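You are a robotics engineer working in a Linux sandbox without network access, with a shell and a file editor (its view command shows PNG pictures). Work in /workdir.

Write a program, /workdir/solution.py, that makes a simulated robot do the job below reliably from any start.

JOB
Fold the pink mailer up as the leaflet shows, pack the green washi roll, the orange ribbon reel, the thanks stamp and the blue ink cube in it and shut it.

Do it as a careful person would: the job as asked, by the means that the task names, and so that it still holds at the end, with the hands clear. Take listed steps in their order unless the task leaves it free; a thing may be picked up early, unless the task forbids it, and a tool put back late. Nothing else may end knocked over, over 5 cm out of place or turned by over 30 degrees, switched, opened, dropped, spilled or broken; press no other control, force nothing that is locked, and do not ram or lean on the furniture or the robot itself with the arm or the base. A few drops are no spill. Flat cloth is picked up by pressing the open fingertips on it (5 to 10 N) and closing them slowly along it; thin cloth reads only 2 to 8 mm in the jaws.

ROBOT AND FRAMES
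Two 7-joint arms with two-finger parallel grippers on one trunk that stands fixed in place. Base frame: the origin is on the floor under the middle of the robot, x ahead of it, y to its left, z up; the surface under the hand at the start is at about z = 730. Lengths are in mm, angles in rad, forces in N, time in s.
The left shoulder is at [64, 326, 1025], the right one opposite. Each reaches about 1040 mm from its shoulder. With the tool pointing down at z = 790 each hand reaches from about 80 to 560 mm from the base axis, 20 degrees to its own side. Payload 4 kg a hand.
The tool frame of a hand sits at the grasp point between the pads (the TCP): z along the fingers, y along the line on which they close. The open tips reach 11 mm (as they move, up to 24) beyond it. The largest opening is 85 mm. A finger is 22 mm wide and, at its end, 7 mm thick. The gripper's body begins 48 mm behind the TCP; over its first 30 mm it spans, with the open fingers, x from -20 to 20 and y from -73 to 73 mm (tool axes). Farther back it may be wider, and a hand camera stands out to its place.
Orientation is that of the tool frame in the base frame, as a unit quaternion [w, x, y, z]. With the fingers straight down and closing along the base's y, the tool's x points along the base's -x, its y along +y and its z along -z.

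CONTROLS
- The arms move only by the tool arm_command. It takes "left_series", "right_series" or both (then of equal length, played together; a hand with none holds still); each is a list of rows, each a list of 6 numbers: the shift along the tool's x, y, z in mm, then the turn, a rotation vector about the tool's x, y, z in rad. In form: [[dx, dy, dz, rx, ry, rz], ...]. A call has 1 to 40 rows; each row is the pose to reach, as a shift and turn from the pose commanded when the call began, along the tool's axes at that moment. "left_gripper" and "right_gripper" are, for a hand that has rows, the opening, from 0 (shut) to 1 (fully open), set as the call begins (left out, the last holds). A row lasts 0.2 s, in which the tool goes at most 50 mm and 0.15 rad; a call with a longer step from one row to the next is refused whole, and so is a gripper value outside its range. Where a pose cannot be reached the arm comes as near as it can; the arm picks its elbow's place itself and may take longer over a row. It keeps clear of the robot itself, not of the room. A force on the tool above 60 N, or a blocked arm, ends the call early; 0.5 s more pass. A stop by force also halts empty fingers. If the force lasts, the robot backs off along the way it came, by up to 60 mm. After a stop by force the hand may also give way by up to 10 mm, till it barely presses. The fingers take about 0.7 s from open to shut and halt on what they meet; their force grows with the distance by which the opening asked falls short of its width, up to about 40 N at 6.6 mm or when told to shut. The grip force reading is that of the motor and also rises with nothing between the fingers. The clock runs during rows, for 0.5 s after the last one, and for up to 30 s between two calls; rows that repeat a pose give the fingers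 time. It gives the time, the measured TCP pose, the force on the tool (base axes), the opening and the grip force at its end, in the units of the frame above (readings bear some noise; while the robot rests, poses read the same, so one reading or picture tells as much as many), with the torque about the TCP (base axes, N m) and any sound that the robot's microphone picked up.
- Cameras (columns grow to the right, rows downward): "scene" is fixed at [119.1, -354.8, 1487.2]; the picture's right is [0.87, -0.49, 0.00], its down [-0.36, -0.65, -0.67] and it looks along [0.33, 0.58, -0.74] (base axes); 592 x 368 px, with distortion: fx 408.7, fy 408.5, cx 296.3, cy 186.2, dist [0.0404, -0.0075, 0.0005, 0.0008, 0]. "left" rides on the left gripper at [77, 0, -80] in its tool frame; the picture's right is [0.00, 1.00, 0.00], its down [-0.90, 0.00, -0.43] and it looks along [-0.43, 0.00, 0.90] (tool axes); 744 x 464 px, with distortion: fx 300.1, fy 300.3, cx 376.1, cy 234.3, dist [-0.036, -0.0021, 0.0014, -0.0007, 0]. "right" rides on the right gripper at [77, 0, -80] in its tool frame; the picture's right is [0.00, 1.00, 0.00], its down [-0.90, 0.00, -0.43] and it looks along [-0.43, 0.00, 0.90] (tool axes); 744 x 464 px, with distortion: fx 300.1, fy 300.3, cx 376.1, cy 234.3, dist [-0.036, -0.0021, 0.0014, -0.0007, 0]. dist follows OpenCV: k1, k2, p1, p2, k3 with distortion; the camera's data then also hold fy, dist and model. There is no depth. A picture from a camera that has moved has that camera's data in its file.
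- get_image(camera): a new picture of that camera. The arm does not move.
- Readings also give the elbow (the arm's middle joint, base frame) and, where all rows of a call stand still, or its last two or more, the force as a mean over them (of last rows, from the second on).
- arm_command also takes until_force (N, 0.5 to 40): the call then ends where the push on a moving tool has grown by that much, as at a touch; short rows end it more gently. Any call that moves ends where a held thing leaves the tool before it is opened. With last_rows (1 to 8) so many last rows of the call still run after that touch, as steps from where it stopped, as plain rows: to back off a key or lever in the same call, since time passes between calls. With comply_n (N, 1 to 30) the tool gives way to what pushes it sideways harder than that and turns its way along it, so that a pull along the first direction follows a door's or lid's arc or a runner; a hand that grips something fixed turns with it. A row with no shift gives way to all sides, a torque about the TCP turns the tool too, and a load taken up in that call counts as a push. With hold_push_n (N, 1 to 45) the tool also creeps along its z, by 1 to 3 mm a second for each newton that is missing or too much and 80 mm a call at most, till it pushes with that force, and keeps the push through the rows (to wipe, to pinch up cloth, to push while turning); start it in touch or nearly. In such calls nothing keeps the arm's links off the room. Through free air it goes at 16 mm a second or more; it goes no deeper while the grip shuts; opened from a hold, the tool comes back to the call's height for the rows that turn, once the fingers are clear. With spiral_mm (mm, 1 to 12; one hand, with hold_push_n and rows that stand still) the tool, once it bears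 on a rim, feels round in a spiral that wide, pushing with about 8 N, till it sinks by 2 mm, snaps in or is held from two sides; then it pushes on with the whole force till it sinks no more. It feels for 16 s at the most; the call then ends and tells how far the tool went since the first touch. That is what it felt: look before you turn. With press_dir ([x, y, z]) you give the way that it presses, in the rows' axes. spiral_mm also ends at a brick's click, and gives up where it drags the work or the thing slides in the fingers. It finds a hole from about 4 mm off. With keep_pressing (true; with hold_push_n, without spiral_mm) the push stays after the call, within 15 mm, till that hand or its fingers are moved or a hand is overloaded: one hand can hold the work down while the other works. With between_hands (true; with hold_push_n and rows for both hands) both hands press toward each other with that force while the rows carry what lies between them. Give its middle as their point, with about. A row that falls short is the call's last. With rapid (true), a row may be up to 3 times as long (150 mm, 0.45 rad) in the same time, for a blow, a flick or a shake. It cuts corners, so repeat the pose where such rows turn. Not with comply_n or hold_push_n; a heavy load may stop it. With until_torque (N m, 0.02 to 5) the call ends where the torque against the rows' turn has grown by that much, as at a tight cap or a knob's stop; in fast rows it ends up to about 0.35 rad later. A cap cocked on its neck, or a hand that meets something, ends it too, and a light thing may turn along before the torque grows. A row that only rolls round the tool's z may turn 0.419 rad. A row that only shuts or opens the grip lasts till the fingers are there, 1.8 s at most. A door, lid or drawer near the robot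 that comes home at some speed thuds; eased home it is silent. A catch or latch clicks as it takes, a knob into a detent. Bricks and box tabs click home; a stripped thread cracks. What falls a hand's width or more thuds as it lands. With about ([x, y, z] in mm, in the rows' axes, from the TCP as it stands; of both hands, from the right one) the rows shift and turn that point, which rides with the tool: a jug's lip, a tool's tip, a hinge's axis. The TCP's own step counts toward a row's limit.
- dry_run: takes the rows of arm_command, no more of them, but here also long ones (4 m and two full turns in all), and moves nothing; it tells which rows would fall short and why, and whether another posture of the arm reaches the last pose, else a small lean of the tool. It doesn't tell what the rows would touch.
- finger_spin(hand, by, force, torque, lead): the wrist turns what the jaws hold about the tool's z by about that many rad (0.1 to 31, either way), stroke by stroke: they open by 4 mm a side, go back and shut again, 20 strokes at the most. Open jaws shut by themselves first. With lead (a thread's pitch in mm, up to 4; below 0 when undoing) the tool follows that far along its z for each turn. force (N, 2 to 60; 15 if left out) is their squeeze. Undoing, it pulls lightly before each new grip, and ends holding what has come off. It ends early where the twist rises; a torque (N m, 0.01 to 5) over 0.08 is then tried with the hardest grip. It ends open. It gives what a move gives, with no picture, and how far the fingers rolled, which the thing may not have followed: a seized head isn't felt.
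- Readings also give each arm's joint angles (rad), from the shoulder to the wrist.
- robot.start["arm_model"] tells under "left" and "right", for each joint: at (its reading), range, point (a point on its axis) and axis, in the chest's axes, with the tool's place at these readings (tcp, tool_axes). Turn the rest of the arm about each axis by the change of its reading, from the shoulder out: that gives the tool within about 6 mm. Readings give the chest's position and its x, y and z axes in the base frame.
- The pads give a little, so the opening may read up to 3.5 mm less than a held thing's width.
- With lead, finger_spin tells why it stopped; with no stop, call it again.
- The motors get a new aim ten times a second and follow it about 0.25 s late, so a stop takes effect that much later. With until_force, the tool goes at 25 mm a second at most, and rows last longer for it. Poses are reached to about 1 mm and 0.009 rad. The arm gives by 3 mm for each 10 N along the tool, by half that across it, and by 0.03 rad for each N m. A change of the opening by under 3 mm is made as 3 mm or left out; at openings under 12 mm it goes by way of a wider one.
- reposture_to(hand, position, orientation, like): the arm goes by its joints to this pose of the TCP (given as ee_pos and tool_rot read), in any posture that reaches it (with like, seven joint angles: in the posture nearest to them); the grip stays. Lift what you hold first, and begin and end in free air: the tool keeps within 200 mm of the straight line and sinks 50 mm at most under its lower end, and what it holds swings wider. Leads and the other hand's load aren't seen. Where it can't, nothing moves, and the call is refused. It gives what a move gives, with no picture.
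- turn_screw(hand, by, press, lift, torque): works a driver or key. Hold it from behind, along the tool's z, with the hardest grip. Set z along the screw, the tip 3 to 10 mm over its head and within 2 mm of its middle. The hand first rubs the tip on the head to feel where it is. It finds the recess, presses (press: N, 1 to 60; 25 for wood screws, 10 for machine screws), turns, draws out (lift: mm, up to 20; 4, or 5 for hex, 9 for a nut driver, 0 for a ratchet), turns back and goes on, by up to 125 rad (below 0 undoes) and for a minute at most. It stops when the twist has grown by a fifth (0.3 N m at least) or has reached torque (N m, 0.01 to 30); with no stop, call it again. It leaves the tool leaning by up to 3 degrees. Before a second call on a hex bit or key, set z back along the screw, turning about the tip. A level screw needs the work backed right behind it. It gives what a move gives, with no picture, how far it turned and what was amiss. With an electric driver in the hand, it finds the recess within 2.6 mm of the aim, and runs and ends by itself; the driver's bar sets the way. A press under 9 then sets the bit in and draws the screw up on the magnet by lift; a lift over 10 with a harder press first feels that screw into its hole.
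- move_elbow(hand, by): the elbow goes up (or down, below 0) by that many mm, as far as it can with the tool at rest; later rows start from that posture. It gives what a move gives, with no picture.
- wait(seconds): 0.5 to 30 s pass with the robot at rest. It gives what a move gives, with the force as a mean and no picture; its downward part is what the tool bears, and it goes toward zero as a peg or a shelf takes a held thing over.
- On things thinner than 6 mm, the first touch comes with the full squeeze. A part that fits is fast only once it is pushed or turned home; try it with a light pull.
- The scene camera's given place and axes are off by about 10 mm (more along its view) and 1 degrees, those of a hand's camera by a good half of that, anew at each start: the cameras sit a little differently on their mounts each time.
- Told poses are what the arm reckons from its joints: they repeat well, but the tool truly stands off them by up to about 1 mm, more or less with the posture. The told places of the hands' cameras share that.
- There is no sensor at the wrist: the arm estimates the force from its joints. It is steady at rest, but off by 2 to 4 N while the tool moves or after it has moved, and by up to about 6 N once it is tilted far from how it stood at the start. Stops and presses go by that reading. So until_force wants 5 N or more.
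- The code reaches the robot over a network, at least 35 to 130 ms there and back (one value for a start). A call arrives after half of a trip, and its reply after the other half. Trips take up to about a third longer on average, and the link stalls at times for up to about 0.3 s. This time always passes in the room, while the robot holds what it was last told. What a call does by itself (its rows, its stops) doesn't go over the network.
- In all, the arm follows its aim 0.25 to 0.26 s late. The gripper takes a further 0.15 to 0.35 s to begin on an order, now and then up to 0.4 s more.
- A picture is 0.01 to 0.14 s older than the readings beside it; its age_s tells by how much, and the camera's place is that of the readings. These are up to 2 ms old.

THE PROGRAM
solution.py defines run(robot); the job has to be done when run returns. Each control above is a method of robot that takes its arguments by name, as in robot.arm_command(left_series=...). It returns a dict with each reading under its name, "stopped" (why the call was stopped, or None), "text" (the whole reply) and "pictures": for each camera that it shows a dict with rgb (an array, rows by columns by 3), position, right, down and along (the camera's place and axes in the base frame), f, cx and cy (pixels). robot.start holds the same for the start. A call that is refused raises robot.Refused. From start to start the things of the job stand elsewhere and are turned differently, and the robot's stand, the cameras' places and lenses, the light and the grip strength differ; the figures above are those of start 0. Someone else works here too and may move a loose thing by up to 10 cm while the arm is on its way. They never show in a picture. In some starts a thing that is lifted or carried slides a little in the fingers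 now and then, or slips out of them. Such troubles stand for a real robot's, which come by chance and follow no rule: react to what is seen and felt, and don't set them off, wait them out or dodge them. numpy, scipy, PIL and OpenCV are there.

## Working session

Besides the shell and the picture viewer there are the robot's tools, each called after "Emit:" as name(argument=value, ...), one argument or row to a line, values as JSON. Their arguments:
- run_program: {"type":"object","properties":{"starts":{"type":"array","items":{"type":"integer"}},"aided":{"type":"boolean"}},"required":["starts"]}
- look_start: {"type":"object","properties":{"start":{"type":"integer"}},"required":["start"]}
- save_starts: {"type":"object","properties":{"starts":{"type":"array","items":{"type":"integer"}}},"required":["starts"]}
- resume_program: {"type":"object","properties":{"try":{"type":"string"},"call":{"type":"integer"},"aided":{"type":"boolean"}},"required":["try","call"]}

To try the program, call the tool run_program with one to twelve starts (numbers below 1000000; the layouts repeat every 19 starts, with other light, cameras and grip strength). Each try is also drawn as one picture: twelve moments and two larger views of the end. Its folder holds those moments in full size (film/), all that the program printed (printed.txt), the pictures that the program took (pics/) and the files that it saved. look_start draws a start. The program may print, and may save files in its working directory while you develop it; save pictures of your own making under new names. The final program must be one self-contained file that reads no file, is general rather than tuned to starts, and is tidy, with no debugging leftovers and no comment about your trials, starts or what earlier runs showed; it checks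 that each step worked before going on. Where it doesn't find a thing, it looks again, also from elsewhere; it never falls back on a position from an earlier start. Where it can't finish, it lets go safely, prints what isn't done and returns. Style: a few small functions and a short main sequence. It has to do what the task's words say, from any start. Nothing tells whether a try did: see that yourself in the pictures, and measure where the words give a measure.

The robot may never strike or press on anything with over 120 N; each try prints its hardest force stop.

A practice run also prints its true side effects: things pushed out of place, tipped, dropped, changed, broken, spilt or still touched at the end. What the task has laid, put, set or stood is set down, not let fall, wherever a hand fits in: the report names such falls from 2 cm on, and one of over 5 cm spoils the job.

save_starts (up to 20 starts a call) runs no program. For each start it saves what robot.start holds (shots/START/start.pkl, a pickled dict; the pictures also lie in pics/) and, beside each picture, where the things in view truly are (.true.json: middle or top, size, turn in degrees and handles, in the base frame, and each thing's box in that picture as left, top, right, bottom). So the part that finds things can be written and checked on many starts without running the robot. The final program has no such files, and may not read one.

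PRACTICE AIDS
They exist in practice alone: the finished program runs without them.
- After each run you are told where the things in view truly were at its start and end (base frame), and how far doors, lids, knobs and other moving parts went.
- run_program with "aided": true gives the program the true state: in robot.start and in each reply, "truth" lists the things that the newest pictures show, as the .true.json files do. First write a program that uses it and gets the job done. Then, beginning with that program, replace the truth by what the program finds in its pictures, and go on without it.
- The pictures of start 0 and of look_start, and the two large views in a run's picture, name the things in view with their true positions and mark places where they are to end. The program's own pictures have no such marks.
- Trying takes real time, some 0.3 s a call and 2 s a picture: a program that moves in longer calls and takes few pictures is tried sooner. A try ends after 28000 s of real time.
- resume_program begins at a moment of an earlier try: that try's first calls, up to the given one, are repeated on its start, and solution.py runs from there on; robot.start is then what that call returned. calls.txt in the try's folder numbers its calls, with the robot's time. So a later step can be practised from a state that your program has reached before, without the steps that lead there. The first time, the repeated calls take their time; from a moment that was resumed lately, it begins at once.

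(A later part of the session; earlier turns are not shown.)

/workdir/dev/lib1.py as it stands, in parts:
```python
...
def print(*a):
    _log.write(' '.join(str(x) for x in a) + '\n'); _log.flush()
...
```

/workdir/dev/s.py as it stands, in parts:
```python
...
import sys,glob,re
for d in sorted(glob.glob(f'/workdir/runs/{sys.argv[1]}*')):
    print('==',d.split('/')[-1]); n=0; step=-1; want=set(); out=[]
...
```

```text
truly, parts that move: pink mailer back wall turns from 90 (shut) to 0 (open) degrees: -0 at the start, -0.1 to 89.3 on the way, 89.3 at the end; pink mailer lid turns from 90 (shut) to 0 (open) degrees: 0 at the start, 0 to 14.4 on the way, 1.3 at the end; pink mailer right back ear turns from 90 (shut) to 0 (open) degrees: 0 at the start, -1.3 to 136.9 on the way, 89.6 at the end; pink mailer right lid wing turns from 90 (shut) to 0 (open) degrees: 0 at the start, 0 to 0.6 on the way, 0.4 at the end; pink mailer right outer wall turns from 90 (shut) to 0 (open) degrees: 0 at the start, 0 to 90.5 on the way, 89.6 at the end; pink mailer tuck flap turns from 90 (shut) to 0 (open) degrees: -0 at the start, -0 to 1.4 on the way, 1.1 at the end; pink mailer left lid wing turns from 90 (shut) to 0 (open) degrees: 0 at the start, 0 to 0.7 on the way, 0.4 at the end; pink mailer left back ear turns from 90 (shut) to 0 (open) degrees: 0 at the start, -1.3 to 135.9 on the way, 89.6 at the end
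Not done: pack the things; fold the left wing; fold the tuck flap; fold the right wing; tuck the flap in; press the lid shut
Not packed: thanks stamp

start 1003: the program ran to its end; ended at 645 s after 336 calls; force stops 0; side effects: none; picture: runs/070_start1003/film.png
truly, at the start (base frame, mm): pink mailer middle [390.0, 147.0, 731.0], turned -105.0 degrees; green washi roll middle [321.0, -300.0, 743.0], turned -159.0 degrees; pink mailer inside top [394.0, 146.0, 733.0], turned -105.0 degrees; orange ribbon reel middle [365.0, -176.0, 743.0], turned 1.0 degrees; thanks stamp middle [401.0, -269.0, 743.0], turned 27.0 degrees; blue ink cube middle [285.0, -207.0, 743.0], turned 15.0 degrees; pink mailer right back ear middle [450.0, 4.0, 731.0], turned to 0.0 degrees (shut 90.0, open 0.0); pink mailer back wall middle [482.0, 123.0, 731.0], turned to -0.0 degrees (shut 90.0, open 0.0); pink mailer right outer wall middle [357.0, 21.0, 731.0], turned to 0.0 degrees (shut 90.0, open 0.0); pink mailer right lid wing middle [547.0, -8.0, 731.0], turned to 0.0 degrees (shut 90.0, open 0.0); pink mailer lid middle [573.0, 100.0, 731.0], turned to -0.0 degrees (shut 90.0, open 0.0); pink mailer right wall top middle [348.0, -12.0, 731.0], turned to 0.0 degrees (shut 90.0, open 0.0); pink mailer right inner wall middle [340.0, -45.0, 731.0], turned to 0.0 degrees (shut 90.0, open 0.0); teal t-shirt middle [588.0, -399.0, 763.0], its own corners (two of the hem, then the upper outer ends) [[509.0, -347.0, 732.0], [684.0, -326.0, 735.0], [655.0, -395.0, 731.0], [567.0, -403.0, 731.0]], the middle of its top edge [652.0, -416.0, 732.0], 18% lying open; pink mailer right front ear middle [268.0, 51.0, 731.0], turned to -0.0 degrees (shut 90.0, open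 0.0); bamboo tray middle [343.0, -238.0, 737.0], turned 21.0 degrees
truly, at the end (base frame, mm): pink mailer middle [452.0, 199.0, 731.0], turned -89.0 degrees; pink mailer left wall top middle [450.0, 294.0, 795.0], turned to 89.8 degrees (shut 90.0, open 0.0); pink mailer left outer wall middle [450.0, 297.0, 763.0], turned to 89.6 degrees (shut 90.0, open 0.0); pink mailer left lid wing middle [450.0, 283.0, 769.0], turned to 95.6 degrees (shut 90.0, open 0.0); pink mailer left inner wall middle [450.0, 290.0, 764.0], turned to 89.6 degrees (shut 90.0, open 0.0); pink mailer right wall top middle [453.0, 103.0, 795.0], turned to 88.3 degrees (shut 90.0, open 0.0); pink mailer lid middle [452.0, 199.0, 792.0], turned to 91.0 degrees (shut 90.0, open 0.0); pink mailer right lid wing middle [453.0, 113.0, 769.0], turned to 94.3 degrees (shut 90.0, open 0.0); pink mailer right outer wall middle [453.0, 100.0, 763.0], turned to 89.6 degrees (shut 90.0, open 0.0); pink mailer right inner wall middle [453.0, 107.0, 764.0], turned to 91.0 degrees (shut 90.0, open 0.0); pink mailer front wall middle [387.0, 197.0, 763.0], turned to 89.2 degrees (shut 90.0, open 0.0); pink mailer tuck flap middle [390.0, 198.0, 762.0], turned to 88.6 degrees (shut 90.0, open 0.0); pink mailer back wall middle [515.0, 200.0, 763.0], turned to 91.1 degrees (shut 90.0, open 0.0); bamboo tray middle [343.0, -238.0, 737.0], turned 21.0 degrees
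truly, parts that move: pink mailer right back ear turns from 90 (shut) to 0 (open) degrees: 0 at the start, -1.4 to 135.5 on the way, 89.6 at the end; pink mailer back wall turns from 90 (shut) to 0 (open) degrees: -0 at the start, -0.1 to 91.2 on the way, 91.1 at the end; pink mailer right outer wall turns from 90 (shut) to 0 (open) degrees: 0 at the start, 0 to 90.5 on the way, 89.6 at the end; pink mailer right lid wing turns from 90 (shut) to 0 (open) degrees: 0 at the start, 0 to 172 on the way, 94.3 at the end; pink mailer lid turns from 90 (shut) to 0 (open) degrees: -0 at the start, -1 to 91 on the way, 91 at the end; pink mailer right wall top turns from 90 (shut) to 0 (open) degrees: 0 at the start, -0.4 to 94.1 on the way, 88.3 at the end; pink mailer right inner wall turns from 90 (shut) to 0 (open) degrees: 0 at the start, 0 to 146.8 on the way, 91 at the end; pink mailer right front ear turns from 90 (shut) to 0 (open) degrees: -0 at the start, -0 to 139 on the way, 89.6 at the end
The mailer is folded, packed and shut.

start 1004: the program ran to its end; ended at 620 s after 334 calls; force stops 0; side effects: none; picture: runs/070_start1004/film.png
truly, at the start (base frame, mm): pink mailer middle [354.0, 119.0, 731.0], turned -97.0 degrees; green washi roll middle [315.0, -214.0, 743.0], turned 94.0 degrees; pink mailer inside top [358.0, 118.0, 733.0], turned -97.0 degrees; orange ribbon reel middle [420.0, -293.0, 743.0], turned -106.0 degrees; thanks stamp middle [321.0, -299.0, 743.0], turned -80.0 degrees; blue ink cube middle [415.0, -207.0, 743.0], turned -92.0 degrees; pink mailer lid middle [542.0, 95.0, 731.0], turned to -0.0 degrees (shut 90.0, open 0.0); pink mailer back wall middle [449.0, 107.0, 731.0], turned to -0.0 degrees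 (shut 90.0, open 0.0); pink mailer left lid wing middle [557.0, 205.0, 731.0], turned to 0.0 degrees (shut 90.0, open 0.0); pink mailer tuck flap middle [632.0, 84.0, 731.0], turned to -0.0 degrees (shut 90.0, open 0.0); pink mailer left back ear middle [463.0, 230.0, 731.0], turned to 0.0 degrees (shut 90.0, open 0.0); pink mailer right lid wing middle [530.0, -15.0, 731.0], turned to 0.0 degrees (shut 90.0, open 0.0); teal t-shirt middle [588.0, -450.0, 763.0], its own corners (two of the hem, then the upper outer ends) [[509.0, -397.0, 732.0], [684.0, -377.0, 735.0], [655.0, -445.0, 731.0], [566.0, -453.0, 731.0]], the middle of its top edge [652.0, -467.0, 732.0], 18% lying open; pink mailer right back ear middle [432.0, -16.0, 731.0], turned to 0.0 degrees (shut 90.0, open 0.0); pink mailer left outer wall middle [370.0, 248.0, 731.0], turned to 0.0 degrees (shut 90.0, open 0.0); pink mailer left wall top middle [375.0, 282.0, 731.0], turned to 0.0 degrees (shut 90.0, open 0.0)
truly, at the end (base frame, mm): pink mailer left wall top middle [454.0, 295.0, 795.0], turned to 89.2 degrees (shut 90.0, open 0.0); pink mailer left outer wall middle [454.0, 299.0, 763.0], turned to 89.6 degrees (shut 90.0, open 0.0); pink mailer left lid wing middle [454.0, 285.0, 769.0], turned to 94.3 degrees (shut 90.0, open 0.0); pink mailer left inner wall middle [454.0, 292.0, 764.0], turned to 90.1 degrees (shut 90.0, open 0.0); pink mailer right wall top middle [456.0, 105.0, 795.0], turned to 86.5 degrees (shut 90.0, open 0.0); pink mailer lid middle [456.0, 200.0, 792.0], turned to 91.0 degrees (shut 90.0, open 0.0); pink mailer right lid wing middle [456.0, 114.0, 769.0], turned to 93.1 degrees (shut 90.0, open 0.0); pink mailer right outer wall middle [456.0, 102.0, 763.0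], turned to 89.6 degrees (shut 90.0, open 0.0); pink mailer right inner wall middle [456.0, 109.0, 764.0], turned to 92.9 degrees (shut 90.0, open 0.0); pink mailer front wall middle [391.0, 200.0, 763.0], turned to 89.2 degrees (shut 90.0, open 0.0); pink mailer tuck flap middle [394.0, 200.0, 762.0], turned to 88.6 degrees (shut 90.0, open 0.0); pink mailer back wall middle [519.0, 201.0, 763.0], turned to 91.1 degrees (shut 90.0, open 0.0); bamboo tray middle [368.0, -253.0, 737.0], turned -86.0 degrees
truly, parts that move: pink mailer lid turns from 90 (shut) to 0 (open) degrees: -0 at the start, -0 to 91 on the way, 91 at the end; pink mailer back wall turns from 90 (shut) to 0 (open) degrees: -0 at the start, -0 to 91.2 on the way, 91.1 at the end; pink mailer left lid wing turns from 90 (shut) to 0 (open) degrees: 0 at the start, -0.1 to 172 on the way, 94.3 at the end; pink mailer tuck flap turns from 90 (shut) to 0 (open) degrees: -0 at the start, -0 to 122.9 on the way, 88.6 at the end; pink mailer left back ear turns from 90 (shut) to 0 (open) degrees: 0 at the start, -1.3 to 136.9 on the way, 89.6 at the end; pink mailer right lid wing turns from 90 (shut) to 0 (open) degrees: 0 at the start, 0 to 172 on the way, 93.1 at the end; pink mailer right back ear turns from 90 (shut) to 0 (open) degrees: 0 at the start, -1.3 to 136.4 on the way, 89.6 at the end; pink mailer left outer wall turns from 90 (shut) to 0 (open) degrees: 0 at the start, -0.1 to 90.5 on the way, 89.6 at the end
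The mailer is folded, packed and shut.

start 1005: the program ran to its end; ended at 624 s after 340 calls; force stops 0; side effects: none; picture: runs/070_start1005/film.png
truly, at the start (base frame, mm): pink mailer middle [503.0, 195.0, 732.0], turned -101.0 degrees; green washi roll middle [468.0, -145.0, 743.0], turned -6.0 degrees; pink mailer inside top [507.0, 194.0, 733.0], turned -101.0 degrees; orange ribbon reel middle [373.0, -236.0, 743.0], turned 154.0 degrees; thanks stamp middle [382.0, -136.0, 743.0], turned -180.0 degrees; blue ink cube middle [458.0, -244.0, 743.0], turned 168.0 degrees; pink mailer right outer wall middle [479.0, 67.0, 732.0], turned to -0.0 degrees (shut 90.0, open 0.0); pink mailer back wall middle [597.0, 177.0, 731.0], turned to 0.0 degrees (shut 90.0, open 0.0); pink mailer right back ear middle [572.0, 56.0, 731.0], turned to 0.0 degrees (shut 90.0, open 0.0); teal t-shirt middle [688.0, -350.0, 763.0], its own corners (two of the hem, then the upper outer ends) [[609.0, -297.0, 732.0], [784.0, -277.0, 735.0], [755.0, -345.0, 731.0], [666.0, -353.0, 731.0]], the middle of its top edge [752.0, -367.0, 732.0], 18% lying open; pink mailer right wall top middle [472.0, 33.0, 732.0], turned to 0.0 degrees (shut 90.0, open 0.0); bamboo tray middle [420.0, -190.0, 737.0], turned 174.0 degrees; pink mailer front wall middle [410.0, 213.0, 732.0], turned to -0.0 degrees (shut 90.0, open 0.0); pink mailer right front ear middle [387.0, 91.0, 732.0], turned to -0.0 degrees (shut 90.0, open 0.0); pink mailer right inner wall middle [466.0, -1.0, 732.0], turned to 0.0 degrees (shut 90.0, open 0.0); pink mailer lid middle [689.0, 159.0, 732.0], turned to 0.0 degrees (shut 90.0, open 0.0)
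truly, at the end (base frame, mm): pink mailer middle [450.0, 199.0, 731.0], turned -89.0 degrees; pink mailer left wall top middle [449.0, 294.0, 794.0], turned to 90.8 degrees (shut 90.0, open 0.0); pink mailer left outer wall middle [449.0, 298.0, 763.0], turned to 89.6 degrees (shut 90.0, open 0.0); pink mailer left lid wing middle [449.0, 284.0, 769.0], turned to 95.5 degrees (shut 90.0, open 0.0); pink mailer left inner wall middle [449.0, 291.0, 763.0], turned to 88.6 degrees (shut 90.0, open 0.0); pink mailer right wall top middle [451.0, 104.0, 795.0], turned to 87.9 degrees (shut 90.0, open 0.0); pink mailer lid middle [450.0, 199.0, 792.0], turned to 91.0 degrees (shut 90.0, open 0.0); pink mailer right lid wing middle [451.0, 114.0, 769.0], turned to 93.7 degrees (shut 90.0, open 0.0); pink mailer right outer wall middle [452.0, 101.0, 763.0], turned to 89.6 degrees (shut 90.0, open 0.0); pink mailer right inner wall middle [451.0, 108.0, 764.0], turned to 91.5 degrees (shut 90.0, open 0.0); pink mailer front wall middle [386.0, 198.0, 763.0], turned to 89.2 degrees (shut 90.0, open 0.0); pink mailer tuck flap middle [389.0, 198.0, 762.0], turned to 88.6 degrees (shut 90.0, open 0.0); pink mailer back wall middle [514.0, 200.0, 763.0], turned to 91.1 degrees (shut 90.0, open 0.0); bamboo tray middle [420.0, -190.0, 737.0], turned 174.0 degrees
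truly, parts that move: pink mailer right outer wall turns from 90 (shut) to 0 (open) degrees: -0 at the start, -0 to 90.5 on the way, 89.6 at the end; pink mailer back wall turns from 90 (shut) to 0 (open) degrees: 0 at the start, -0.1 to 91.2 on the way, 91.1 at the end; pink mailer right back ear turns from 90 (shut) to 0 (open) degrees: 0 at the start, -0.6 to 135.9 on the way, 89.6 at the end; pink mailer right wall top turns from 90 (shut) to 0 (open) degrees: 0 at the start, -0.4 to 93.9 on the way, 87.9 at the end; pink mailer front wall turns from 90 (shut) to 0 (open) degrees: -0 at the start, -0 to 129.6 on the way, 89.2 at the end; pink mailer right front ear turns from 90 (shut) to 0 (open) degrees: -0 at the start, -0 to 137.1 on the way, 89.6 at the end; pink mailer right inner wall turns from 90 (shut) to 0 (open) degrees: 0 at the start, 0 to 140.3 on the way, 91.5 at the end; pink mailer lid turns from 90 (shut) to 0 (open) degrees: 0 at the start, 0 to 91 on the way, 91 at the end
The mailer is folded, packed and shut.

start 1006: the program ran to its end; ended at 636 s after 347 calls; force stops 0; side effects: none; picture: runs/070_start1006/film.png
truly, at the start (base frame, mm): pink mailer middle [418.0, 205.0, 731.0], turned -121.0 degrees; green washi roll middle [334.0, -98.0, 743.0], turned 85.0 degrees; pink mailer inside top [421.0, 203.0, 733.0], turned -121.0 degrees; orange ribbon reel middle [427.0, -192.0, 743.0], turned -115.0 degrees; thanks stamp middle [327.0, -183.0, 743.0], turned -89.0 degrees; blue ink cube middle [434.0, -106.0, 743.0], turned -101.0 degrees; pink mailer back wall middle [500.0, 155.0, 731.0], turned to -0.0 degrees (shut 90.0, open 0.0); pink mailer left back ear middle [562.0, 262.0, 731.0], turned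 to 0.0 degrees (shut 90.0, open 0.0); pink mailer left outer wall middle [485.0, 316.0, 731.0], turned to 0.0 degrees (shut 90.0, open 0.0); pink mailer lid middle [580.0, 107.0, 731.0], turned to -0.0 degrees (shut 90.0, open 0.0); pink mailer left wall top middle [503.0, 346.0, 731.0], turned to 0.0 degrees (shut 90.0, open 0.0); pink mailer left lid wing middle [638.0, 201.0, 731.0], turned to 0.0 degrees (shut 90.0, open 0.0); pink mailer left inner wall middle [521.0, 375.0, 731.0], turned to 0.0 degrees (shut 90.0, open 0.0); pink mailer front wall middle [336.0, 254.0, 731.0], turned to 0.0 degrees (shut 90.0, open 0.0); pink mailer right back ear middle [435.0, 50.0, 731.0], turned to 0.0 degrees (shut 90.0, open 0.0); pink mailer left front ear middle [401.0, 359.0, 731.0], turned to -0.0 degrees (shut 90.0, open 0.0)
truly, at the end (base frame, mm): pink mailer left wall top middle [450.0, 296.0, 795.0], turned to 89.2 degrees (shut 90.0, open 0.0); pink mailer left outer wall middle [450.0, 300.0, 763.0], turned to 89.6 degrees (shut 90.0, open 0.0); pink mailer left lid wing middle [450.0, 286.0, 769.0], turned to 94.4 degrees (shut 90.0, open 0.0); pink mailer left inner wall middle [450.0, 292.0, 764.0], turned to 90.1 degrees (shut 90.0, open 0.0); pink mailer right wall top middle [454.0, 106.0, 795.0], turned to 88.2 degrees (shut 90.0, open 0.0); pink mailer lid middle [453.0, 201.0, 792.0], turned to 90.9 degrees (shut 90.0, open 0.0); pink mailer right lid wing middle [454.0, 115.0, 769.0], turned to 92.9 degrees (shut 90.0, open 0.0); pink mailer right outer wall middle [454.0, 103.0, 763.0], turned to 89.6 degrees (shut 90.0, open 0.0); pink mailer right inner wall middle [454.0, 110.0, 764.0], turned to 91.1 degrees (shut 90.0, open 0.0); pink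 mailer front wall middle [388.0, 200.0, 763.0], turned to 89.1 degrees (shut 90.0, open 0.0); pink mailer tuck flap middle [391.0, 200.0, 762.0], turned to 88.7 degrees (shut 90.0, open 0.0); pink mailer back wall middle [516.0, 202.0, 763.0], turned to 91.2 degrees (shut 90.0, open 0.0); bamboo tray middle [380.0, -145.0, 737.0], turned -95.0 degrees; box leaflet middle [820.0, 209.0, 863.0], turned -75.0 degrees
truly, parts that move: pink mailer back wall turns from 90 (shut) to 0 (open) degrees: -0 at the start, -0.1 to 91.2 on the way, 91.2 at the end; pink mailer left back ear turns from 90 (shut) to 0 (open) degrees: 0 at the start, -1.2 to 136.7 on the way, 89.6 at the end; pink mailer left outer wall turns from 90 (shut) to 0 (open) degrees: 0 at the start, 0 to 90.5 on the way, 89.6 at the end; pink mailer lid turns from 90 (shut) to 0 (open) degrees: -0 at the start, -0.2 to 90.9 on the way, 90.9 at the end; pink mailer left wall top turns from 90 (shut) to 0 (open) degrees: 0 at the start, 0 to 93.1 on the way, 89.2 at the end; pink mailer left lid wing turns from 90 (shut) to 0 (open) degrees: 0 at the start, -0.2 to 172 on the way, 94.4 at the end; pink mailer left inner wall turns from 90 (shut) to 0 (open) degrees: 0 at the start, 0 to 139.1 on the way, 90.1 at the end; pink mailer front wall turns from 90 (shut) to 0 (open) degrees: 0 at the start, 0 to 129.3 on the way, 89.1 at the end
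The mailer is folded, packed and shut.

start 1007: the program ran to its end; ended at 640 s after 346 calls; force stops 0; side effects: none; picture: runs/070_start1007/film.png
truly, at the start (base frame, mm): pink mailer middle [412.0, 252.0, 731.0], turned -63.0 degrees; green washi roll middle [314.0, -4.0, 743.0], turned 75.0 degrees; pink mailer inside top [416.0, 254.0, 733.0], turned -63.0 degrees; orange ribbon reel middle [387.0, -114.0, 743.0], turned -125.0 degrees; thanks stamp middle [291.0, -87.0, 743.0], turned -99.0 degrees; blue ink cube middle [410.0, -31.0, 743.0], turned -111.0 degrees; pink mailer back wall middle [497.0, 296.0, 731.0], turned to -0.0 degrees (shut 90.0, open 0.0); pink mailer lid middle [580.0, 339.0, 731.0], turned to -0.0 degrees (shut 90.0, open 0.0); pink mailer left lid wing middle [531.0, 438.0, 731.0], turned to 0.0 degrees (shut 90.0, open 0.0); pink mailer left back ear middle [439.0, 405.0, 731.0], turned to 0.0 degrees (shut 90.0, open 0.0); pink mailer right lid wing middle [632.0, 241.0, 731.0], turned to 0.0 degrees (shut 90.0, open 0.0); pink mailer right back ear middle [552.0, 185.0, 731.0], turned to 0.0 degrees (shut 90.0, open 0.0); pink mailer tuck flap middle [661.0, 380.0, 731.0], turned to -0.0 degrees (shut 90.0, open 0.0); pink mailer left outer wall middle [352.0, 367.0, 731.0], turned to 0.0 degrees (shut 90.0, open 0.0); bamboo tray middle [351.0, -59.0, 737.0], turned -105.0 degrees; pink mailer right outer wall middle [472.0, 136.0, 731.0], turned to 0.0 degrees (shut 90.0, open 0.0)
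truly, at the end (base frame, mm): pink mailer left wall top middle [451.0, 297.0, 795.0], turned to 89.9 degrees (shut 90.0, open 0.0); pink mailer left outer wall middle [451.0, 300.0, 763.0], turned to 89.6 degrees (shut 90.0, open 0.0); pink mailer left lid wing middle [451.0, 286.0, 769.0], turned to 95.8 degrees (shut 90.0, open 0.0); pink mailer left inner wall middle [451.0, 293.0, 764.0], turned to 89.5 degrees (shut 90.0, open 0.0); pink mailer right wall top middle [453.0, 107.0, 795.0], turned to 87.8 degrees (shut 90.0, open 0.0); pink mailer lid middle [452.0, 202.0, 792.0], turned to 90.9 degrees (shut 90.0, open 0.0); pink mailer right lid wing middle [453.0, 117.0, 769.0], turned to 95.5 degrees (shut 90.0, open 0.0); pink mailer right outer wall middle [453.0, 103.0, 763.0], turned to 89.6 degrees (shut 90.0, open 0.0); pink mailer right inner wall middle [453.0, 110.0, 764.0], turned to 91.5 degrees (shut 90.0, open 0.0); pink mailer front wall middle [388.0, 201.0, 763.0], turned to 89.2 degrees (shut 90.0, open 0.0); pink mailer tuck flap middle [391.0, 201.0, 762.0], turned to 88.7 degrees (shut 90.0, open 0.0); bamboo tray middle [351.0, -59.0, 737.0], turned -105.0 degrees; pink mailer back wall middle [515.0, 203.0, 763.0], turned to 91.2 degrees (shut 90.0, open 0.0); teal t-shirt middle [588.0, -249.0, 763.0], its own corners (two of the hem, then the upper outer ends) [[509.0, -197.0, 732.0], [684.0, -176.0, 735.0], [655.0, -245.0, 731.0], [566.0, -253.0, 731.0]], the middle of its top edge [652.0, -266.0, 732.0], 18% lying open; box leaflet middle [808.0, 270.0, 863.0], turned -94.0 degrees
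truly, parts that move: pink mailer back wall turns from 90 (shut) to 0 (open) degrees: -0 at the start, -0.1 to 91.2 on the way, 91.2 at the end; pink mailer lid turns from 90 (shut) to 0 (open) degrees: -0 at the start, -1.7 to 91 on the way, 90.9 at the end; pink mailer left lid wing turns from 90 (shut) to 0 (open) degrees: 0 at the start, -0.5 to 172 on the way, 95.8 at the end; pink mailer left back ear turns from 90 (shut) to 0 (open) degrees: 0 at the start, -1.3 to 136.7 on the way, 89.6 at the end; pink mailer right lid wing turns from 90 (shut) to 0 (open) degrees: 0 at the start, 0 to 172 on the way, 95.5 at the end; pink mailer right back ear turns from 90 (shut) to 0 (open) degrees: 0 at the start, -1.3 to 136.6 on the way, 89.6 at the end; pink mailer tuck flap turns from 90 (shut) to 0 (open) degrees: -0 at the start, -0 to 118.5 on the way, 88.7 at the end; pink mailer left outer wall turns from 90 (shut) to 0 (open) degrees: 0 at the start, 0 to 90.5 on the way, 89.6 at the end
The mailer is folded, packed and shut.

start 1008: the program ran to its end; ended at 616 s after 340 calls; force stops 0; side effects: none; picture: runs/070_start1008/film.png
truly, at the start (base frame, mm): pink mailer middle [462.0, 262.0, 731.0], turned -88.0 degrees; green washi roll middle [425.0, -50.0, 743.0], turned 96.0 degrees; pink mailer inside top [466.0, 262.0, 733.0], turned -88.0 degrees; orange ribbon reel middle [533.0, -125.0, 743.0], turned -104.0 degrees; thanks stamp middle [434.0, -135.0, 743.0], turned -78.0 degrees; blue ink cube middle [524.0, -39.0, 743.0], turned -90.0 degrees; bamboo tray middle [479.0, -87.0, 737.0], turned -84.0 degrees; pink mailer back wall middle [558.0, 265.0, 731.0], turned to -0.0 degrees (shut 90.0, open 0.0); pink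 mailer left outer wall middle [458.0, 392.0, 731.0], turned to 0.0 degrees (shut 90.0, open 0.0); pink mailer left back ear middle [552.0, 389.0, 731.0], turned to 0.0 degrees (shut 90.0, open 0.0); pink mailer front wall middle [367.0, 259.0, 731.0], turned to 0.0 degrees (shut 90.0, open 0.0); pink mailer left wall top middle [457.0, 427.0, 731.0], turned to 0.0 degrees (shut 90.0, open 0.0); pink mailer right inner wall middle [469.0, 63.0, 731.0], turned to 0.0 degrees (shut 90.0, open 0.0); pink mailer left front ear middle [364.0, 382.0, 731.0], turned to -0.0 degrees (shut 90.0, open 0.0); pink mailer lid middle [652.0, 268.0, 731.0], turned to -0.0 degrees (shut 90.0, open 0.0); pink mailer right outer wall middle [467.0, 132.0, 731.0], turned to 0.0 degrees (shut 90.0, open 0.0)
truly, at the end (base frame, mm): pink mailer middle [459.0, 198.0, 731.0], turned -89.0 degrees; pink mailer left wall top middle [457.0, 293.0, 795.0], turned to 90.2 degrees (shut 90.0, open 0.0); pink mailer left outer wall middle [457.0, 297.0, 763.0], turned to 89.6 degrees (shut 90.0, open 0.0); pink mailer left lid wing middle [457.0, 283.0, 769.0], turned to 94.4 degrees (shut 90.0, open 0.0); pink mailer left inner wall middle [457.0, 290.0, 763.0], turned to 89.1 degrees (shut 90.0, open 0.0); pink mailer right wall top middle [461.0, 103.0, 795.0], turned to 88.2 degrees (shut 90.0, open 0.0); pink mailer lid middle [459.0, 198.0, 792.0], turned to 91.0 degrees (shut 90.0, open 0.0); pink mailer right outer wall middle [461.0, 100.0, 763.0], turned to 89.6 degrees (shut 90.0, open 0.0); pink mailer right lid wing middle [461.0, 114.0, 769.0], turned to 97.4 degrees (shut 90.0, open 0.0); pink mailer right inner wall middle [461.0, 107.0, 764.0], turned to 91.1 degrees (shut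 90.0, open 0.0); pink mailer front wall middle [394.0, 197.0, 763.0], turned to 89.2 degrees (shut 90.0, open 0.0); pink mailer tuck flap middle [397.0, 197.0, 762.0], turned to 88.6 degrees (shut 90.0, open 0.0); pink mailer back wall middle [522.0, 200.0, 763.0], turned to 91.2 degrees (shut 90.0, open 0.0); bamboo tray middle [479.0, -87.0, 737.0], turned -84.0 degrees
truly, parts that move: pink mailer back wall turns from 90 (shut) to 0 (open) degrees: -0 at the start, -0.1 to 91.2 on the way, 91.2 at the end; pink mailer left outer wall turns from 90 (shut) to 0 (open) degrees: 0 at the start, 0 to 90.5 on the way, 89.6 at the end; pink mailer left back ear turns from 90 (shut) to 0 (open) degrees: 0 at the start, -1.4 to 137.1 on the way, 89.6 at the end; pink mailer front wall turns from 90 (shut) to 0 (open) degrees: 0 at the start, 0 to 130.6 on the way, 89.2 at the end; pink mailer left wall top turns from 90 (shut) to 0 (open) degrees: 0 at the start, 0 to 94.1 on the way, 90.2 at the end; pink mailer right inner wall turns from 90 (shut) to 0 (open) degrees: 0 at the start, 0 to 154.8 on the way, 91.1 at the end; pink mailer left front ear turns from 90 (shut) to 0 (open) degrees: -0 at the start, -0.1 to 139.3 on the way, 89.6 at the end; pink mailer lid turns from 90 (shut) to 0 (open) degrees: -0 at the start, -0.8 to 91 on the way, 91 at the end
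The mailer is folded, packed and shut.

start 1009: the program ran to its end; ended at 640 s after 353 calls; force stops 0; side effects: none; picture: runs/070_start1009/film.png
truly, at the start (base frame, mm): pink mailer middle [407.0, 174.0, 731.0], turned -108.0 degrees; green washi roll middle [363.0, -150.0, 743.0], turned 87.0 degrees; pink mailer inside top [411.0, 173.0, 733.0], turned -108.0 degrees; orange ribbon reel middle [459.0, -241.0, 743.0], turned -113.0 degrees; thanks stamp middle [359.0, -236.0, 743.0], turned -87.0 degrees; blue ink cube middle [463.0, -155.0, 743.0], turned -99.0 degrees; pink mailer back wall middle [498.0, 145.0, 731.0], turned to -0.0 degrees (shut 90.0, open 0.0); pink mailer lid middle [587.0, 116.0, 731.0], turned to -0.0 degrees (shut 90.0, open 0.0); pink mailer left back ear middle [534.0, 263.0, 731.0], turned to 0.0 degrees (shut 90.0, open 0.0); pink mailer left lid wing middle [622.0, 221.0, 731.0], turned to 0.0 degrees (shut 90.0, open 0.0); pink mailer left outer wall middle [446.0, 298.0, 731.0], turned to 0.0 degrees (shut 90.0, open 0.0); bamboo tray middle [411.0, -196.0, 737.0], turned -93.0 degrees; pink mailer right back ear middle [459.0, 27.0, 731.0], turned to 0.0 degrees (shut 90.0, open 0.0); pink mailer right lid wing middle [555.0, 11.0, 731.0], turned to 0.0 degrees (shut 90.0, open 0.0); pink mailer left wall top middle [457.0, 331.0, 731.0], turned to 0.0 degrees (shut 90.0, open 0.0); teal t-shirt middle [638.0, -349.0, 763.0], its own corners (two of the hem, then the upper outer ends) [[559.0, -297.0, 732.0], [734.0, -276.0, 735.0], [705.0, -345.0, 731.0], [617.0, -353.0, 731.0]], the middle of its top edge [702.0, -366.0, 732.0], 18% lying open
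truly, at the end (base frame, mm): pink mailer left wall top middle [447.0, 299.0, 795.0], turned to 89.3 degrees (shut 90.0, open 0.0); pink mailer left outer wall middle [447.0, 302.0, 763.0], turned to 89.6 degrees (shut 90.0, open 0.0); pink mailer left lid wing middle [447.0, 289.0, 769.0], turned to 95.1 degrees (shut 90.0, open 0.0); pink mailer left inner wall middle [447.0, 295.0, 764.0], turned to 90.0 degrees (shut 90.0, open 0.0); pink mailer right wall top middle [449.0, 108.0, 795.0], turned to 87.9 degrees (shut 90.0, open 0.0); pink mailer lid middle [448.0, 204.0, 792.0], turned to 91.0 degrees (shut 90.0, open 0.0); pink mailer right lid wing middle [449.0, 119.0, 769.0], turned to 94.7 degrees (shut 90.0, open 0.0); pink mailer right outer wall middle [449.0, 105.0, 763.0], turned to 89.6 degrees (shut 90.0, open 0.0); pink mailer right inner wall middle [449.0, 112.0, 764.0], turned to 91.4 degrees (shut 90.0, open 0.0); pink mailer front wall middle [384.0, 203.0, 763.0], turned to 89.2 degrees (shut 90.0, open 0.0); pink mailer tuck flap middle [387.0, 203.0, 762.0], turned to 88.6 degrees (shut 90.0, open 0.0); pink mailer back wall middle [511.0, 204.0, 763.0], turned to 91.1 degrees (shut 90.0, open 0.0); bamboo tray middle [411.0, -196.0, 737.0], turned -93.0 degrees
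truly, parts that move: pink mailer back wall turns from 90 (shut) to 0 (open) degrees: -0 at the start, -0.1 to 91.2 on the way, 91.1 at the end; pink mailer lid turns from 90 (shut) to 0 (open) degrees: -0 at the start, -0 to 91 on the way, 91 at the end; pink mailer left back ear turns from 90 (shut) to 0 (open) degrees: 0 at the start, -1.3 to 135.9 on the way, 89.6 at the end; pink mailer left lid wing turns from 90 (shut) to 0 (open) degrees: 0 at the start, 0 to 172 on the way, 95.1 at the end; pink mailer left outer wall turns from 90 (shut) to 0 (open) degrees: 0 at the start, 0 to 90.5 on the way, 89.6 at the end; pink mailer right back ear turns from 90 (shut) to 0 (open) degrees: 0 at the start, -1.3 to 137.4 on the way, 89.6 at the end; pink mailer right lid wing turns from 90 (shut) to 0 (open) degrees: 0 at the start, 0 to 172 on the way, 94.7 at the end; pink mailer left wall top turns from 90 (shut) to 0 (open) degrees: 0 at the start, 0 to 94 on the way, 89.3 at the end
The mailer is folded, packed and shut.
```

```bash
cd /workdir; ls runs/070_start1002 runs/070_start1002/pics | head -80 | tr '\n' ' '; echo; sed -n 235,330p runs/070_start1002/calls.txt | cut -c1-220
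```

```text
runs/070_start1002: calls.txt film film.png pics printed.txt solution.py  runs/070_start1002/pics: 000_left.json 000_left.png 000_right.json 000_right.png 000_scene.json 000_scene.png 007_left.json 007_left.png 008_right.json 008_right.png 012_left.json 012_left.png 013_right.json 013_right.png 017_left.json 017_left.png 018_right.json 018_right.png 024_left.json 024_left.png 025_right.json 025_right.png 033_left.json 033_left.png 034_right.json 034_right.png 038_left.json 038_left.png 039_right.json 039_right.png 058_left.json 058_left.png 059_right.json 059_right.png 070_left.json 070_left.png 071_right.json 071_right.png 079_left.json 079_left.png 080_right.json 080_right.png 084_left.json 084_left.png 085_right.json 085_right.png 089_left.json 089_left.png 090_right.json 090_right.png 097_left.json 097_left.png 098_right.json 098_right.png 102_left.json 102_left.png 103_right.json 103_right.png 107_left.json 107_left.png 108_right.json 108_right.png 118_left.json 118_left.png 119_right.json 119_right.png 126_left.json 126_left.png 127_right.json 127_right.png 134_left.json 
235 414.3 s arm_command
236 415.6 s arm_command
237 417.8 s arm_command
238 419.3 s arm_command
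239 421.9 s arm_command
240 423.4 s arm_command
241 424.6 s arm_command
242 425.9 s arm_command
243 425.9 s get_image
244 427.4 s arm_command
245 429.3 s arm_command
246 429.4 s get_image
247 432.4 s arm_command
248 432.5 s get_image
249 437.7 s arm_command
250 437.7 s get_image
251 440.0 s arm_command
252 441.9 s arm_command
253 443.8 s arm_command
254 445.3 s arm_command
255 446.1 s arm_command
256 447.6 s arm_command
257 448.5 s arm_command
258 451.7 s arm_command
259 454.1 s arm_command
260 455.7 s arm_command
261 457.0 s arm_command
262 458.3 s arm_command
263 459.3 s arm_command
264 460.0 s arm_command
265 462.5 s arm_command
266 463.3 s arm_command
267 464.1 s arm_command
268 464.8 s arm_command
269 465.6 s arm_command
270 465.6 s get_image
271 465.7 s get_image
272 468.5 s arm_command
273 468.6 s get_image
274 472.0 s arm_command
275 472.0 s get_image
276 476.2 s arm_command
277 476.2 s get_image
278 480.1 s arm_command
279 480.1 s get_image
280 485.3 s arm_command
281 487.2 s arm_command
282 489.8 s arm_command
283 489.9 s get_image
284 493.4 s arm_command
285 493.5 s get_image
286 496.9 s arm_command
287 496.9 s get_image
288 500.4 s arm_command
289 500.5 s get_image
290 505.6 s arm_command
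291 507.5 s arm_command
292 510.1 s arm_command
293 510.1 s get_image
294 513.4 s arm_command
295 513.5 s get_image
296 518.6 s arm_command
297 518.7 s get_image
298 521.2 s arm_command
299 523.0 s arm_command
300 524.7 s arm_command
301 526.1 s arm_command
302 527.5 s arm_command
303 528.6 s arm_command
304 531.4 s arm_command
305 533.8 s arm_command
306 535.3 s arm_command
307 536.5 s arm_command
308 537.6 s arm_command
309 538.6 s arm_command
310 539.3 s arm_command
311 541.6 s arm_command
312 542.4 s arm_command
313 543.1 s arm_command
314 543.9 s arm_command
315 544.7 s arm_command
316 544.8 s get_image
317 544.9 s get_image
318 547.5 s arm_command
319 547.6 s get_image
320 551.2 s arm_command
321 551.3 s get_image
322 555.0 s arm_command
323 555.0 s get_image
324 559.3 s arm_command
325 559.4 s get_image
326 564.5 s arm_command
327 566.4 s arm_command
328 569.1 s arm_command
329 569.1 s get_image
330 571.8 s arm_command
```

```bash
cd /workdir && grep -n -i "limit\|stop" runs/070_start1001/calls.txt | cut -c1-200 | head -30
```

```text
(no output)
```

```bash
cd /workdir && ls runs/070_start1002/pics | grep png | tail -42 | tr '\n' ' '; python - <<'E'
import cv2,numpy as np
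d='runs/070_start1002/pics/'
ims=[]
for n in ['246_right','248_right','250_right','270_left','271_right','279_right']:
    im=cv2.imread(d+n+'.png')
    if im is None: print('no',n); continue
    cv2.putText(im,n,(10,30),0,1,(0,0,255),2); ims.append(cv2.resize(im,None,fx=.8,fy=.8))
while len(ims)%2: ims.append(ims[-1]*0)
cv2.imwrite('tmp/v.png',np.vstack([np.hstack(ims[i:i+2]) for i in range(0,len(ims),2)]))
E
```

```text
268_right.png 270_right.png 272_right.png 282_right.png 285_right.png 287_right.png 289_right.png 311_left.png 312_right.png 314_right.png 316_right.png 318_right.png 320_right.png 324_right.png 327_right.png 329_right.png 331_right.png 335_right.png 337_right.png 339_right.png 359_left.png 360_right.png 362_right.png 365_right.png 367_right.png 369_right.png 373_right.png 375_right.png 377_right.png 379_right.png 384_right.png 386_right.png 388_right.png 397_right.png 401_right.png 403_right.png 405_right.png 407_right.png 411_right.png 413_right.png 415_right.png 417_right.png no 246_right
no 248_right
no 250_right
no 270_left
no 271_right
no 279_right[ WARN:0@0.016] global loadsave.cpp:275 findDecoder imread_('runs/070_start1002/pics/246_right.png'): can't open/read file: check file path/integrity
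[ WARN:0@0.016] global loadsave.cpp:275 findDecoder imread_('runs/070_start1002/pics/248_right.png'): can't open/read file: check file path/integrity
[ WARN:0@0.016] global loadsave.cpp:275 findDecoder imread_('runs/070_start1002/pics/250_right.png'): can't open/read file: check file path/integrity
[ WARN:0@0.016] global loadsave.cpp:275 findDecoder imread_('runs/070_start1002/pics/270_left.png'): can't open/read file: check file path/integrity
[ WARN:0@0.016] global loadsave.cpp:275 findDecoder imread_('runs/070_start1002/pics/271_right.png'): can't open/read file: check file path/integrity
[ WARN:0@0.016] global loadsave.cpp:275 findDecoder imread_('runs/070_start1002/pics/279_right.png'): can't open/read file: check file path/integrity
Traceback (most recent call last):
  File "<stdin>", line 9, in <module>
ValueError: need at least one array to concatenate
```

View /workdir/tmp/v.png

```text
The path /workdir/tmp/v.png does not exist. Please provide a valid path.
```

```bash
cd /workdir && cat > dev/pics.py <<'E'
#!/usr/bin/env python
"""pics.py RUN CALL...: montage of the pictures of these get_image calls -> tmp/v.png"""
import sys,glob,cv2,numpy as np
d=glob.glob(f'/workdir/runs/{sys.argv[1]}*')[0]
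calls=[int(l.split()[0]) for l in open(d+'/calls.txt') if 'get_image' in l]
P=[p for p in sorted(glob.glob(d+'/pics/*.png')) if '/000_' not in p]
assert len(P)==len(calls),(len(P),len(calls))
M=dict(zip(calls,P)); ims=[]
for n in sys.argv[2:]:
    im=cv2.imread(M[int(n)]); cv2.putText(im,n+' '+M[int(n)].split('/')[-1],(10,30),0,.8,(0,0,255),2); ims.append(cv2.resize(im,None,fx=.8,fy=.8))
while len(ims)%2: ims.append(ims[-1]*0)
cv2.imwrite('/workdir/tmp/v.png',np.vstack([np.hstack(ims[i:i+2]) for i in range(0,len(ims),2)]))
E
python dev/pics.py 070_start1002 243 248 250 270 271 279
```

```text
(no output)
```

View /workdir/tmp/v.png

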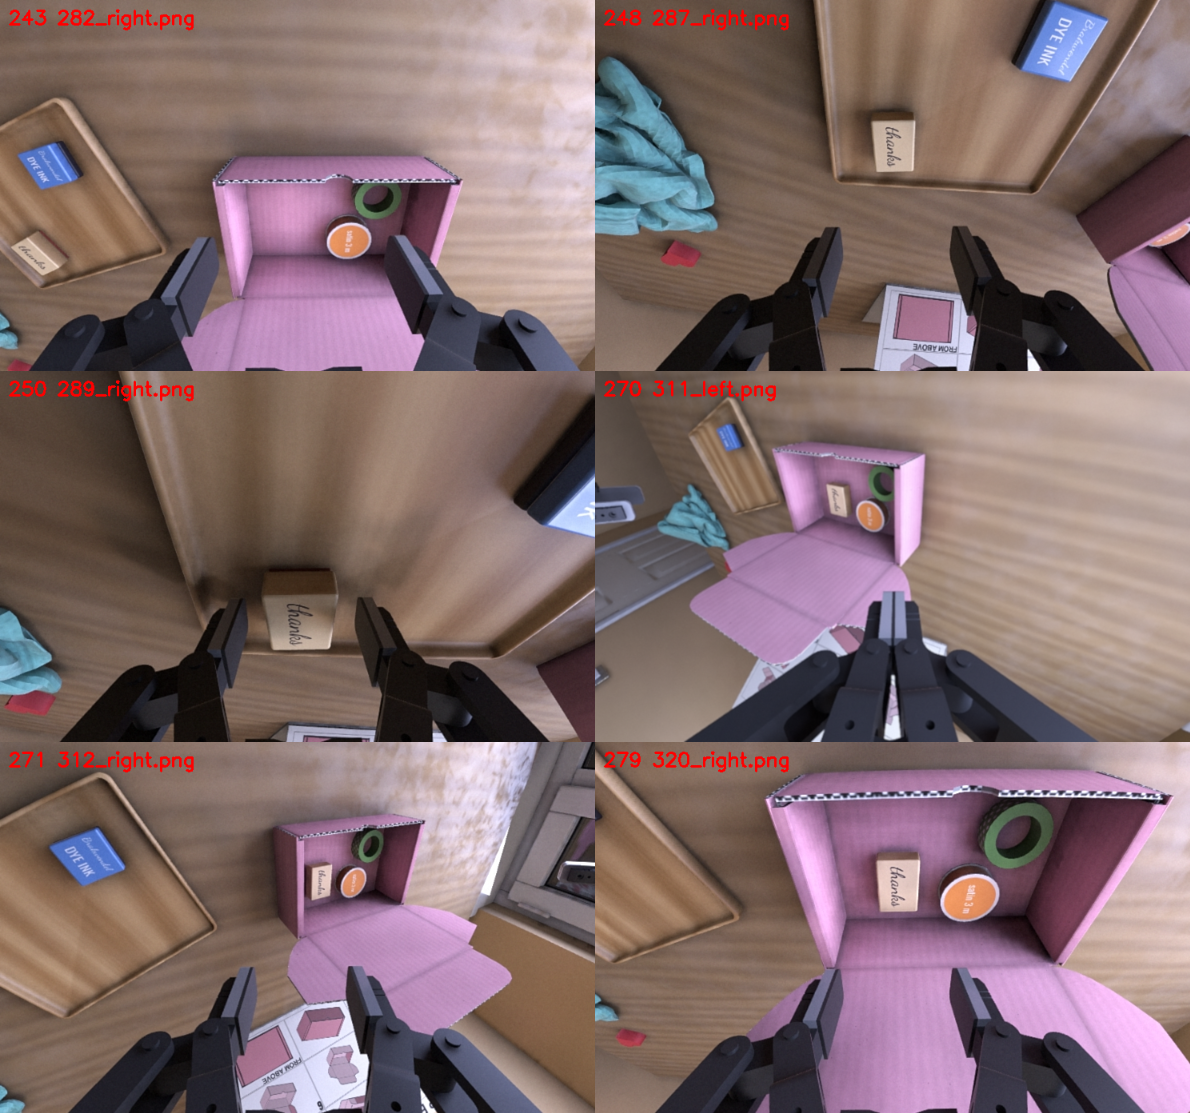

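```bash
cd /workdir && for s in 1004 1001 1009 1000 1006 1007; do echo -n "$s: "; python - $s <<'E'
import sys
L=[l.split() for l in open(f'/workdir/runs/070_start{sys.argv[1]}/calls.txt') if l[0].isdigit()]
g=[int(l[0]) for l in L if l[3]=='get_image']
out=[];prev=0
for n in g:
    if n-prev>1: out.append(f'{n}(+{n-prev-1})')
    prev=n
print(' '.join(out))
E
done
cp solution.py tmp/final070.py
cat > solution.py <<'E'
import numpy as np
def run(robot):
    r=robot.start; print(r['text'][:900])
    for t in r.get('truth',[]):
        if 'stamp' in t['name'] or 'reel' in t['name']: print(t['name'],t['centre'],t['yaw'],t['tilt'])
    r=robot.get_image(camera='right'); r=robot.get_image(camera='left')
    for t in r.get('truth',[]):
        if 'stamp' in t['name'] or 'reel' in t['name']: print(t['name'],t['centre'],t['yaw'],t['tilt'])
E
```

```text
1004: 5(+4) 9(+2) 13(+2) 19(+4) 26(+5) 30(+2) 46(+14) 54(+6) 62(+6) 66(+2) 70(+2) 77(+5) 81(+2) 85(+2) 94(+7) 101(+5) 108(+5) 117(+7) 124(+5) 166(+40) 173(+5) 205(+30) 209(+2) 212(+1) 214(+1) 216(+1) 225(+8) 228(+2) 230(+1) 232(+1) 241(+8) 244(+2) 246(+1) 248(+1) 257(+8) 260(+2) 262(+1) 264(+1) 273(+8) 289(+15) 301(+10) 315(+12) 328(+11) 333(+3)
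1001: 5(+4) 9(+2) 13(+2) 19(+4) 33(+12) 39(+4) 53(+12) 59(+4) 66(+5) 70(+2) 86(+14) 94(+6) 102(+6) 106(+2) 110(+2) 117(+5) 121(+2) 125(+2) 134(+7) 141(+5) 148(+5) 157(+7) 164(+5) 222(+56) 229(+5) 262(+31) 266(+2) 269(+1) 271(+1) 273(+1) 282(+8) 285(+2) 287(+1) 289(+1) 298(+8) 301(+2) 303(+1) 305(+1) 314(+8) 317(+2) 319(+1) 321(+1) 330(+8) 347(+16) 359(+10) 374(+13) 387(+11) 392(+3)
1009: 5(+4) 9(+2) 13(+2) 19(+4) 26(+5) 30(+2) 46(+14) 54(+6) 62(+6) 66(+2) 70(+2) 77(+5) 81(+2) 85(+2) 94(+7) 101(+5) 108(+5) 117(+7) 124(+5) 168(+42) 175(+5) 215(+38) 219(+2) 222(+1) 224(+1) 226(+1) 235(+8) 238(+2) 240(+1) 242(+1) 251(+8) 254(+2) 256(+1) 258(+1) 263(+4) 265(+1) 267(+1) 276(+8) 279(+2) 281(+1) 283(+1) 292(+8) 308(+15) 320(+10) 334(+12) 347(+11) 352(+3)
1000: 5(+4) 9(+2) 13(+2) 19(+4) 26(+5) 30(+2) 46(+14) 54(+6) 62(+6) 66(+2) 70(+2) 77(+5) 81(+2) 85(+2) 94(+7) 101(+5) 108(+5) 117(+7) 124(+5) 169(+43) 176(+5) 217(+39) 221(+2) 224(+1) 226(+1) 228(+1) 237(+8) 240(+2) 242(+1) 244(+1) 253(+8) 256(+2) 258(+1) 260(+1) 269(+8) 272(+2) 274(+1) 276(+1) 285(+8) 301(+15) 313(+10) 327(+12) 340(+11) 345(+3)
1006: 5(+4) 9(+2) 13(+2) 19(+4) 26(+5) 30(+2) 46(+14) 54(+6) 62(+6) 66(+2) 70(+2) 77(+5) 81(+2) 85(+2) 94(+7) 101(+5) 108(+5) 117(+7) 124(+5) 179(+53) 186(+5) 218(+30) 222(+2) 225(+1) 227(+1) 229(+1) 238(+8) 241(+2) 243(+1) 245(+1) 254(+8) 257(+2) 259(+1) 261(+1) 270(+8) 273(+2) 275(+1) 277(+1) 286(+8) 302(+15) 314(+10) 328(+12) 341(+11) 346(+3)
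1007: 5(+4) 9(+2) 13(+2) 19(+4) 26(+5) 30(+2) 46(+14) 54(+6) 62(+6) 66(+2) 70(+2) 77(+5) 81(+2) 85(+2) 94(+7) 101(+5) 108(+5) 117(+7) 124(+5) 167(+41) 174(+5) 214(+38) 218(+2) 221(+1) 223(+1) 225(+1) 234(+8) 237(+2) 239(+1) 241(+1) 250(+8) 253(+2) 255(+1) 257(+1) 266(+8) 269(+2) 271(+1) 273(+1) 282(+8) 299(+16) 311(+10) 326(+13) 340(+12) 345(+3)
```

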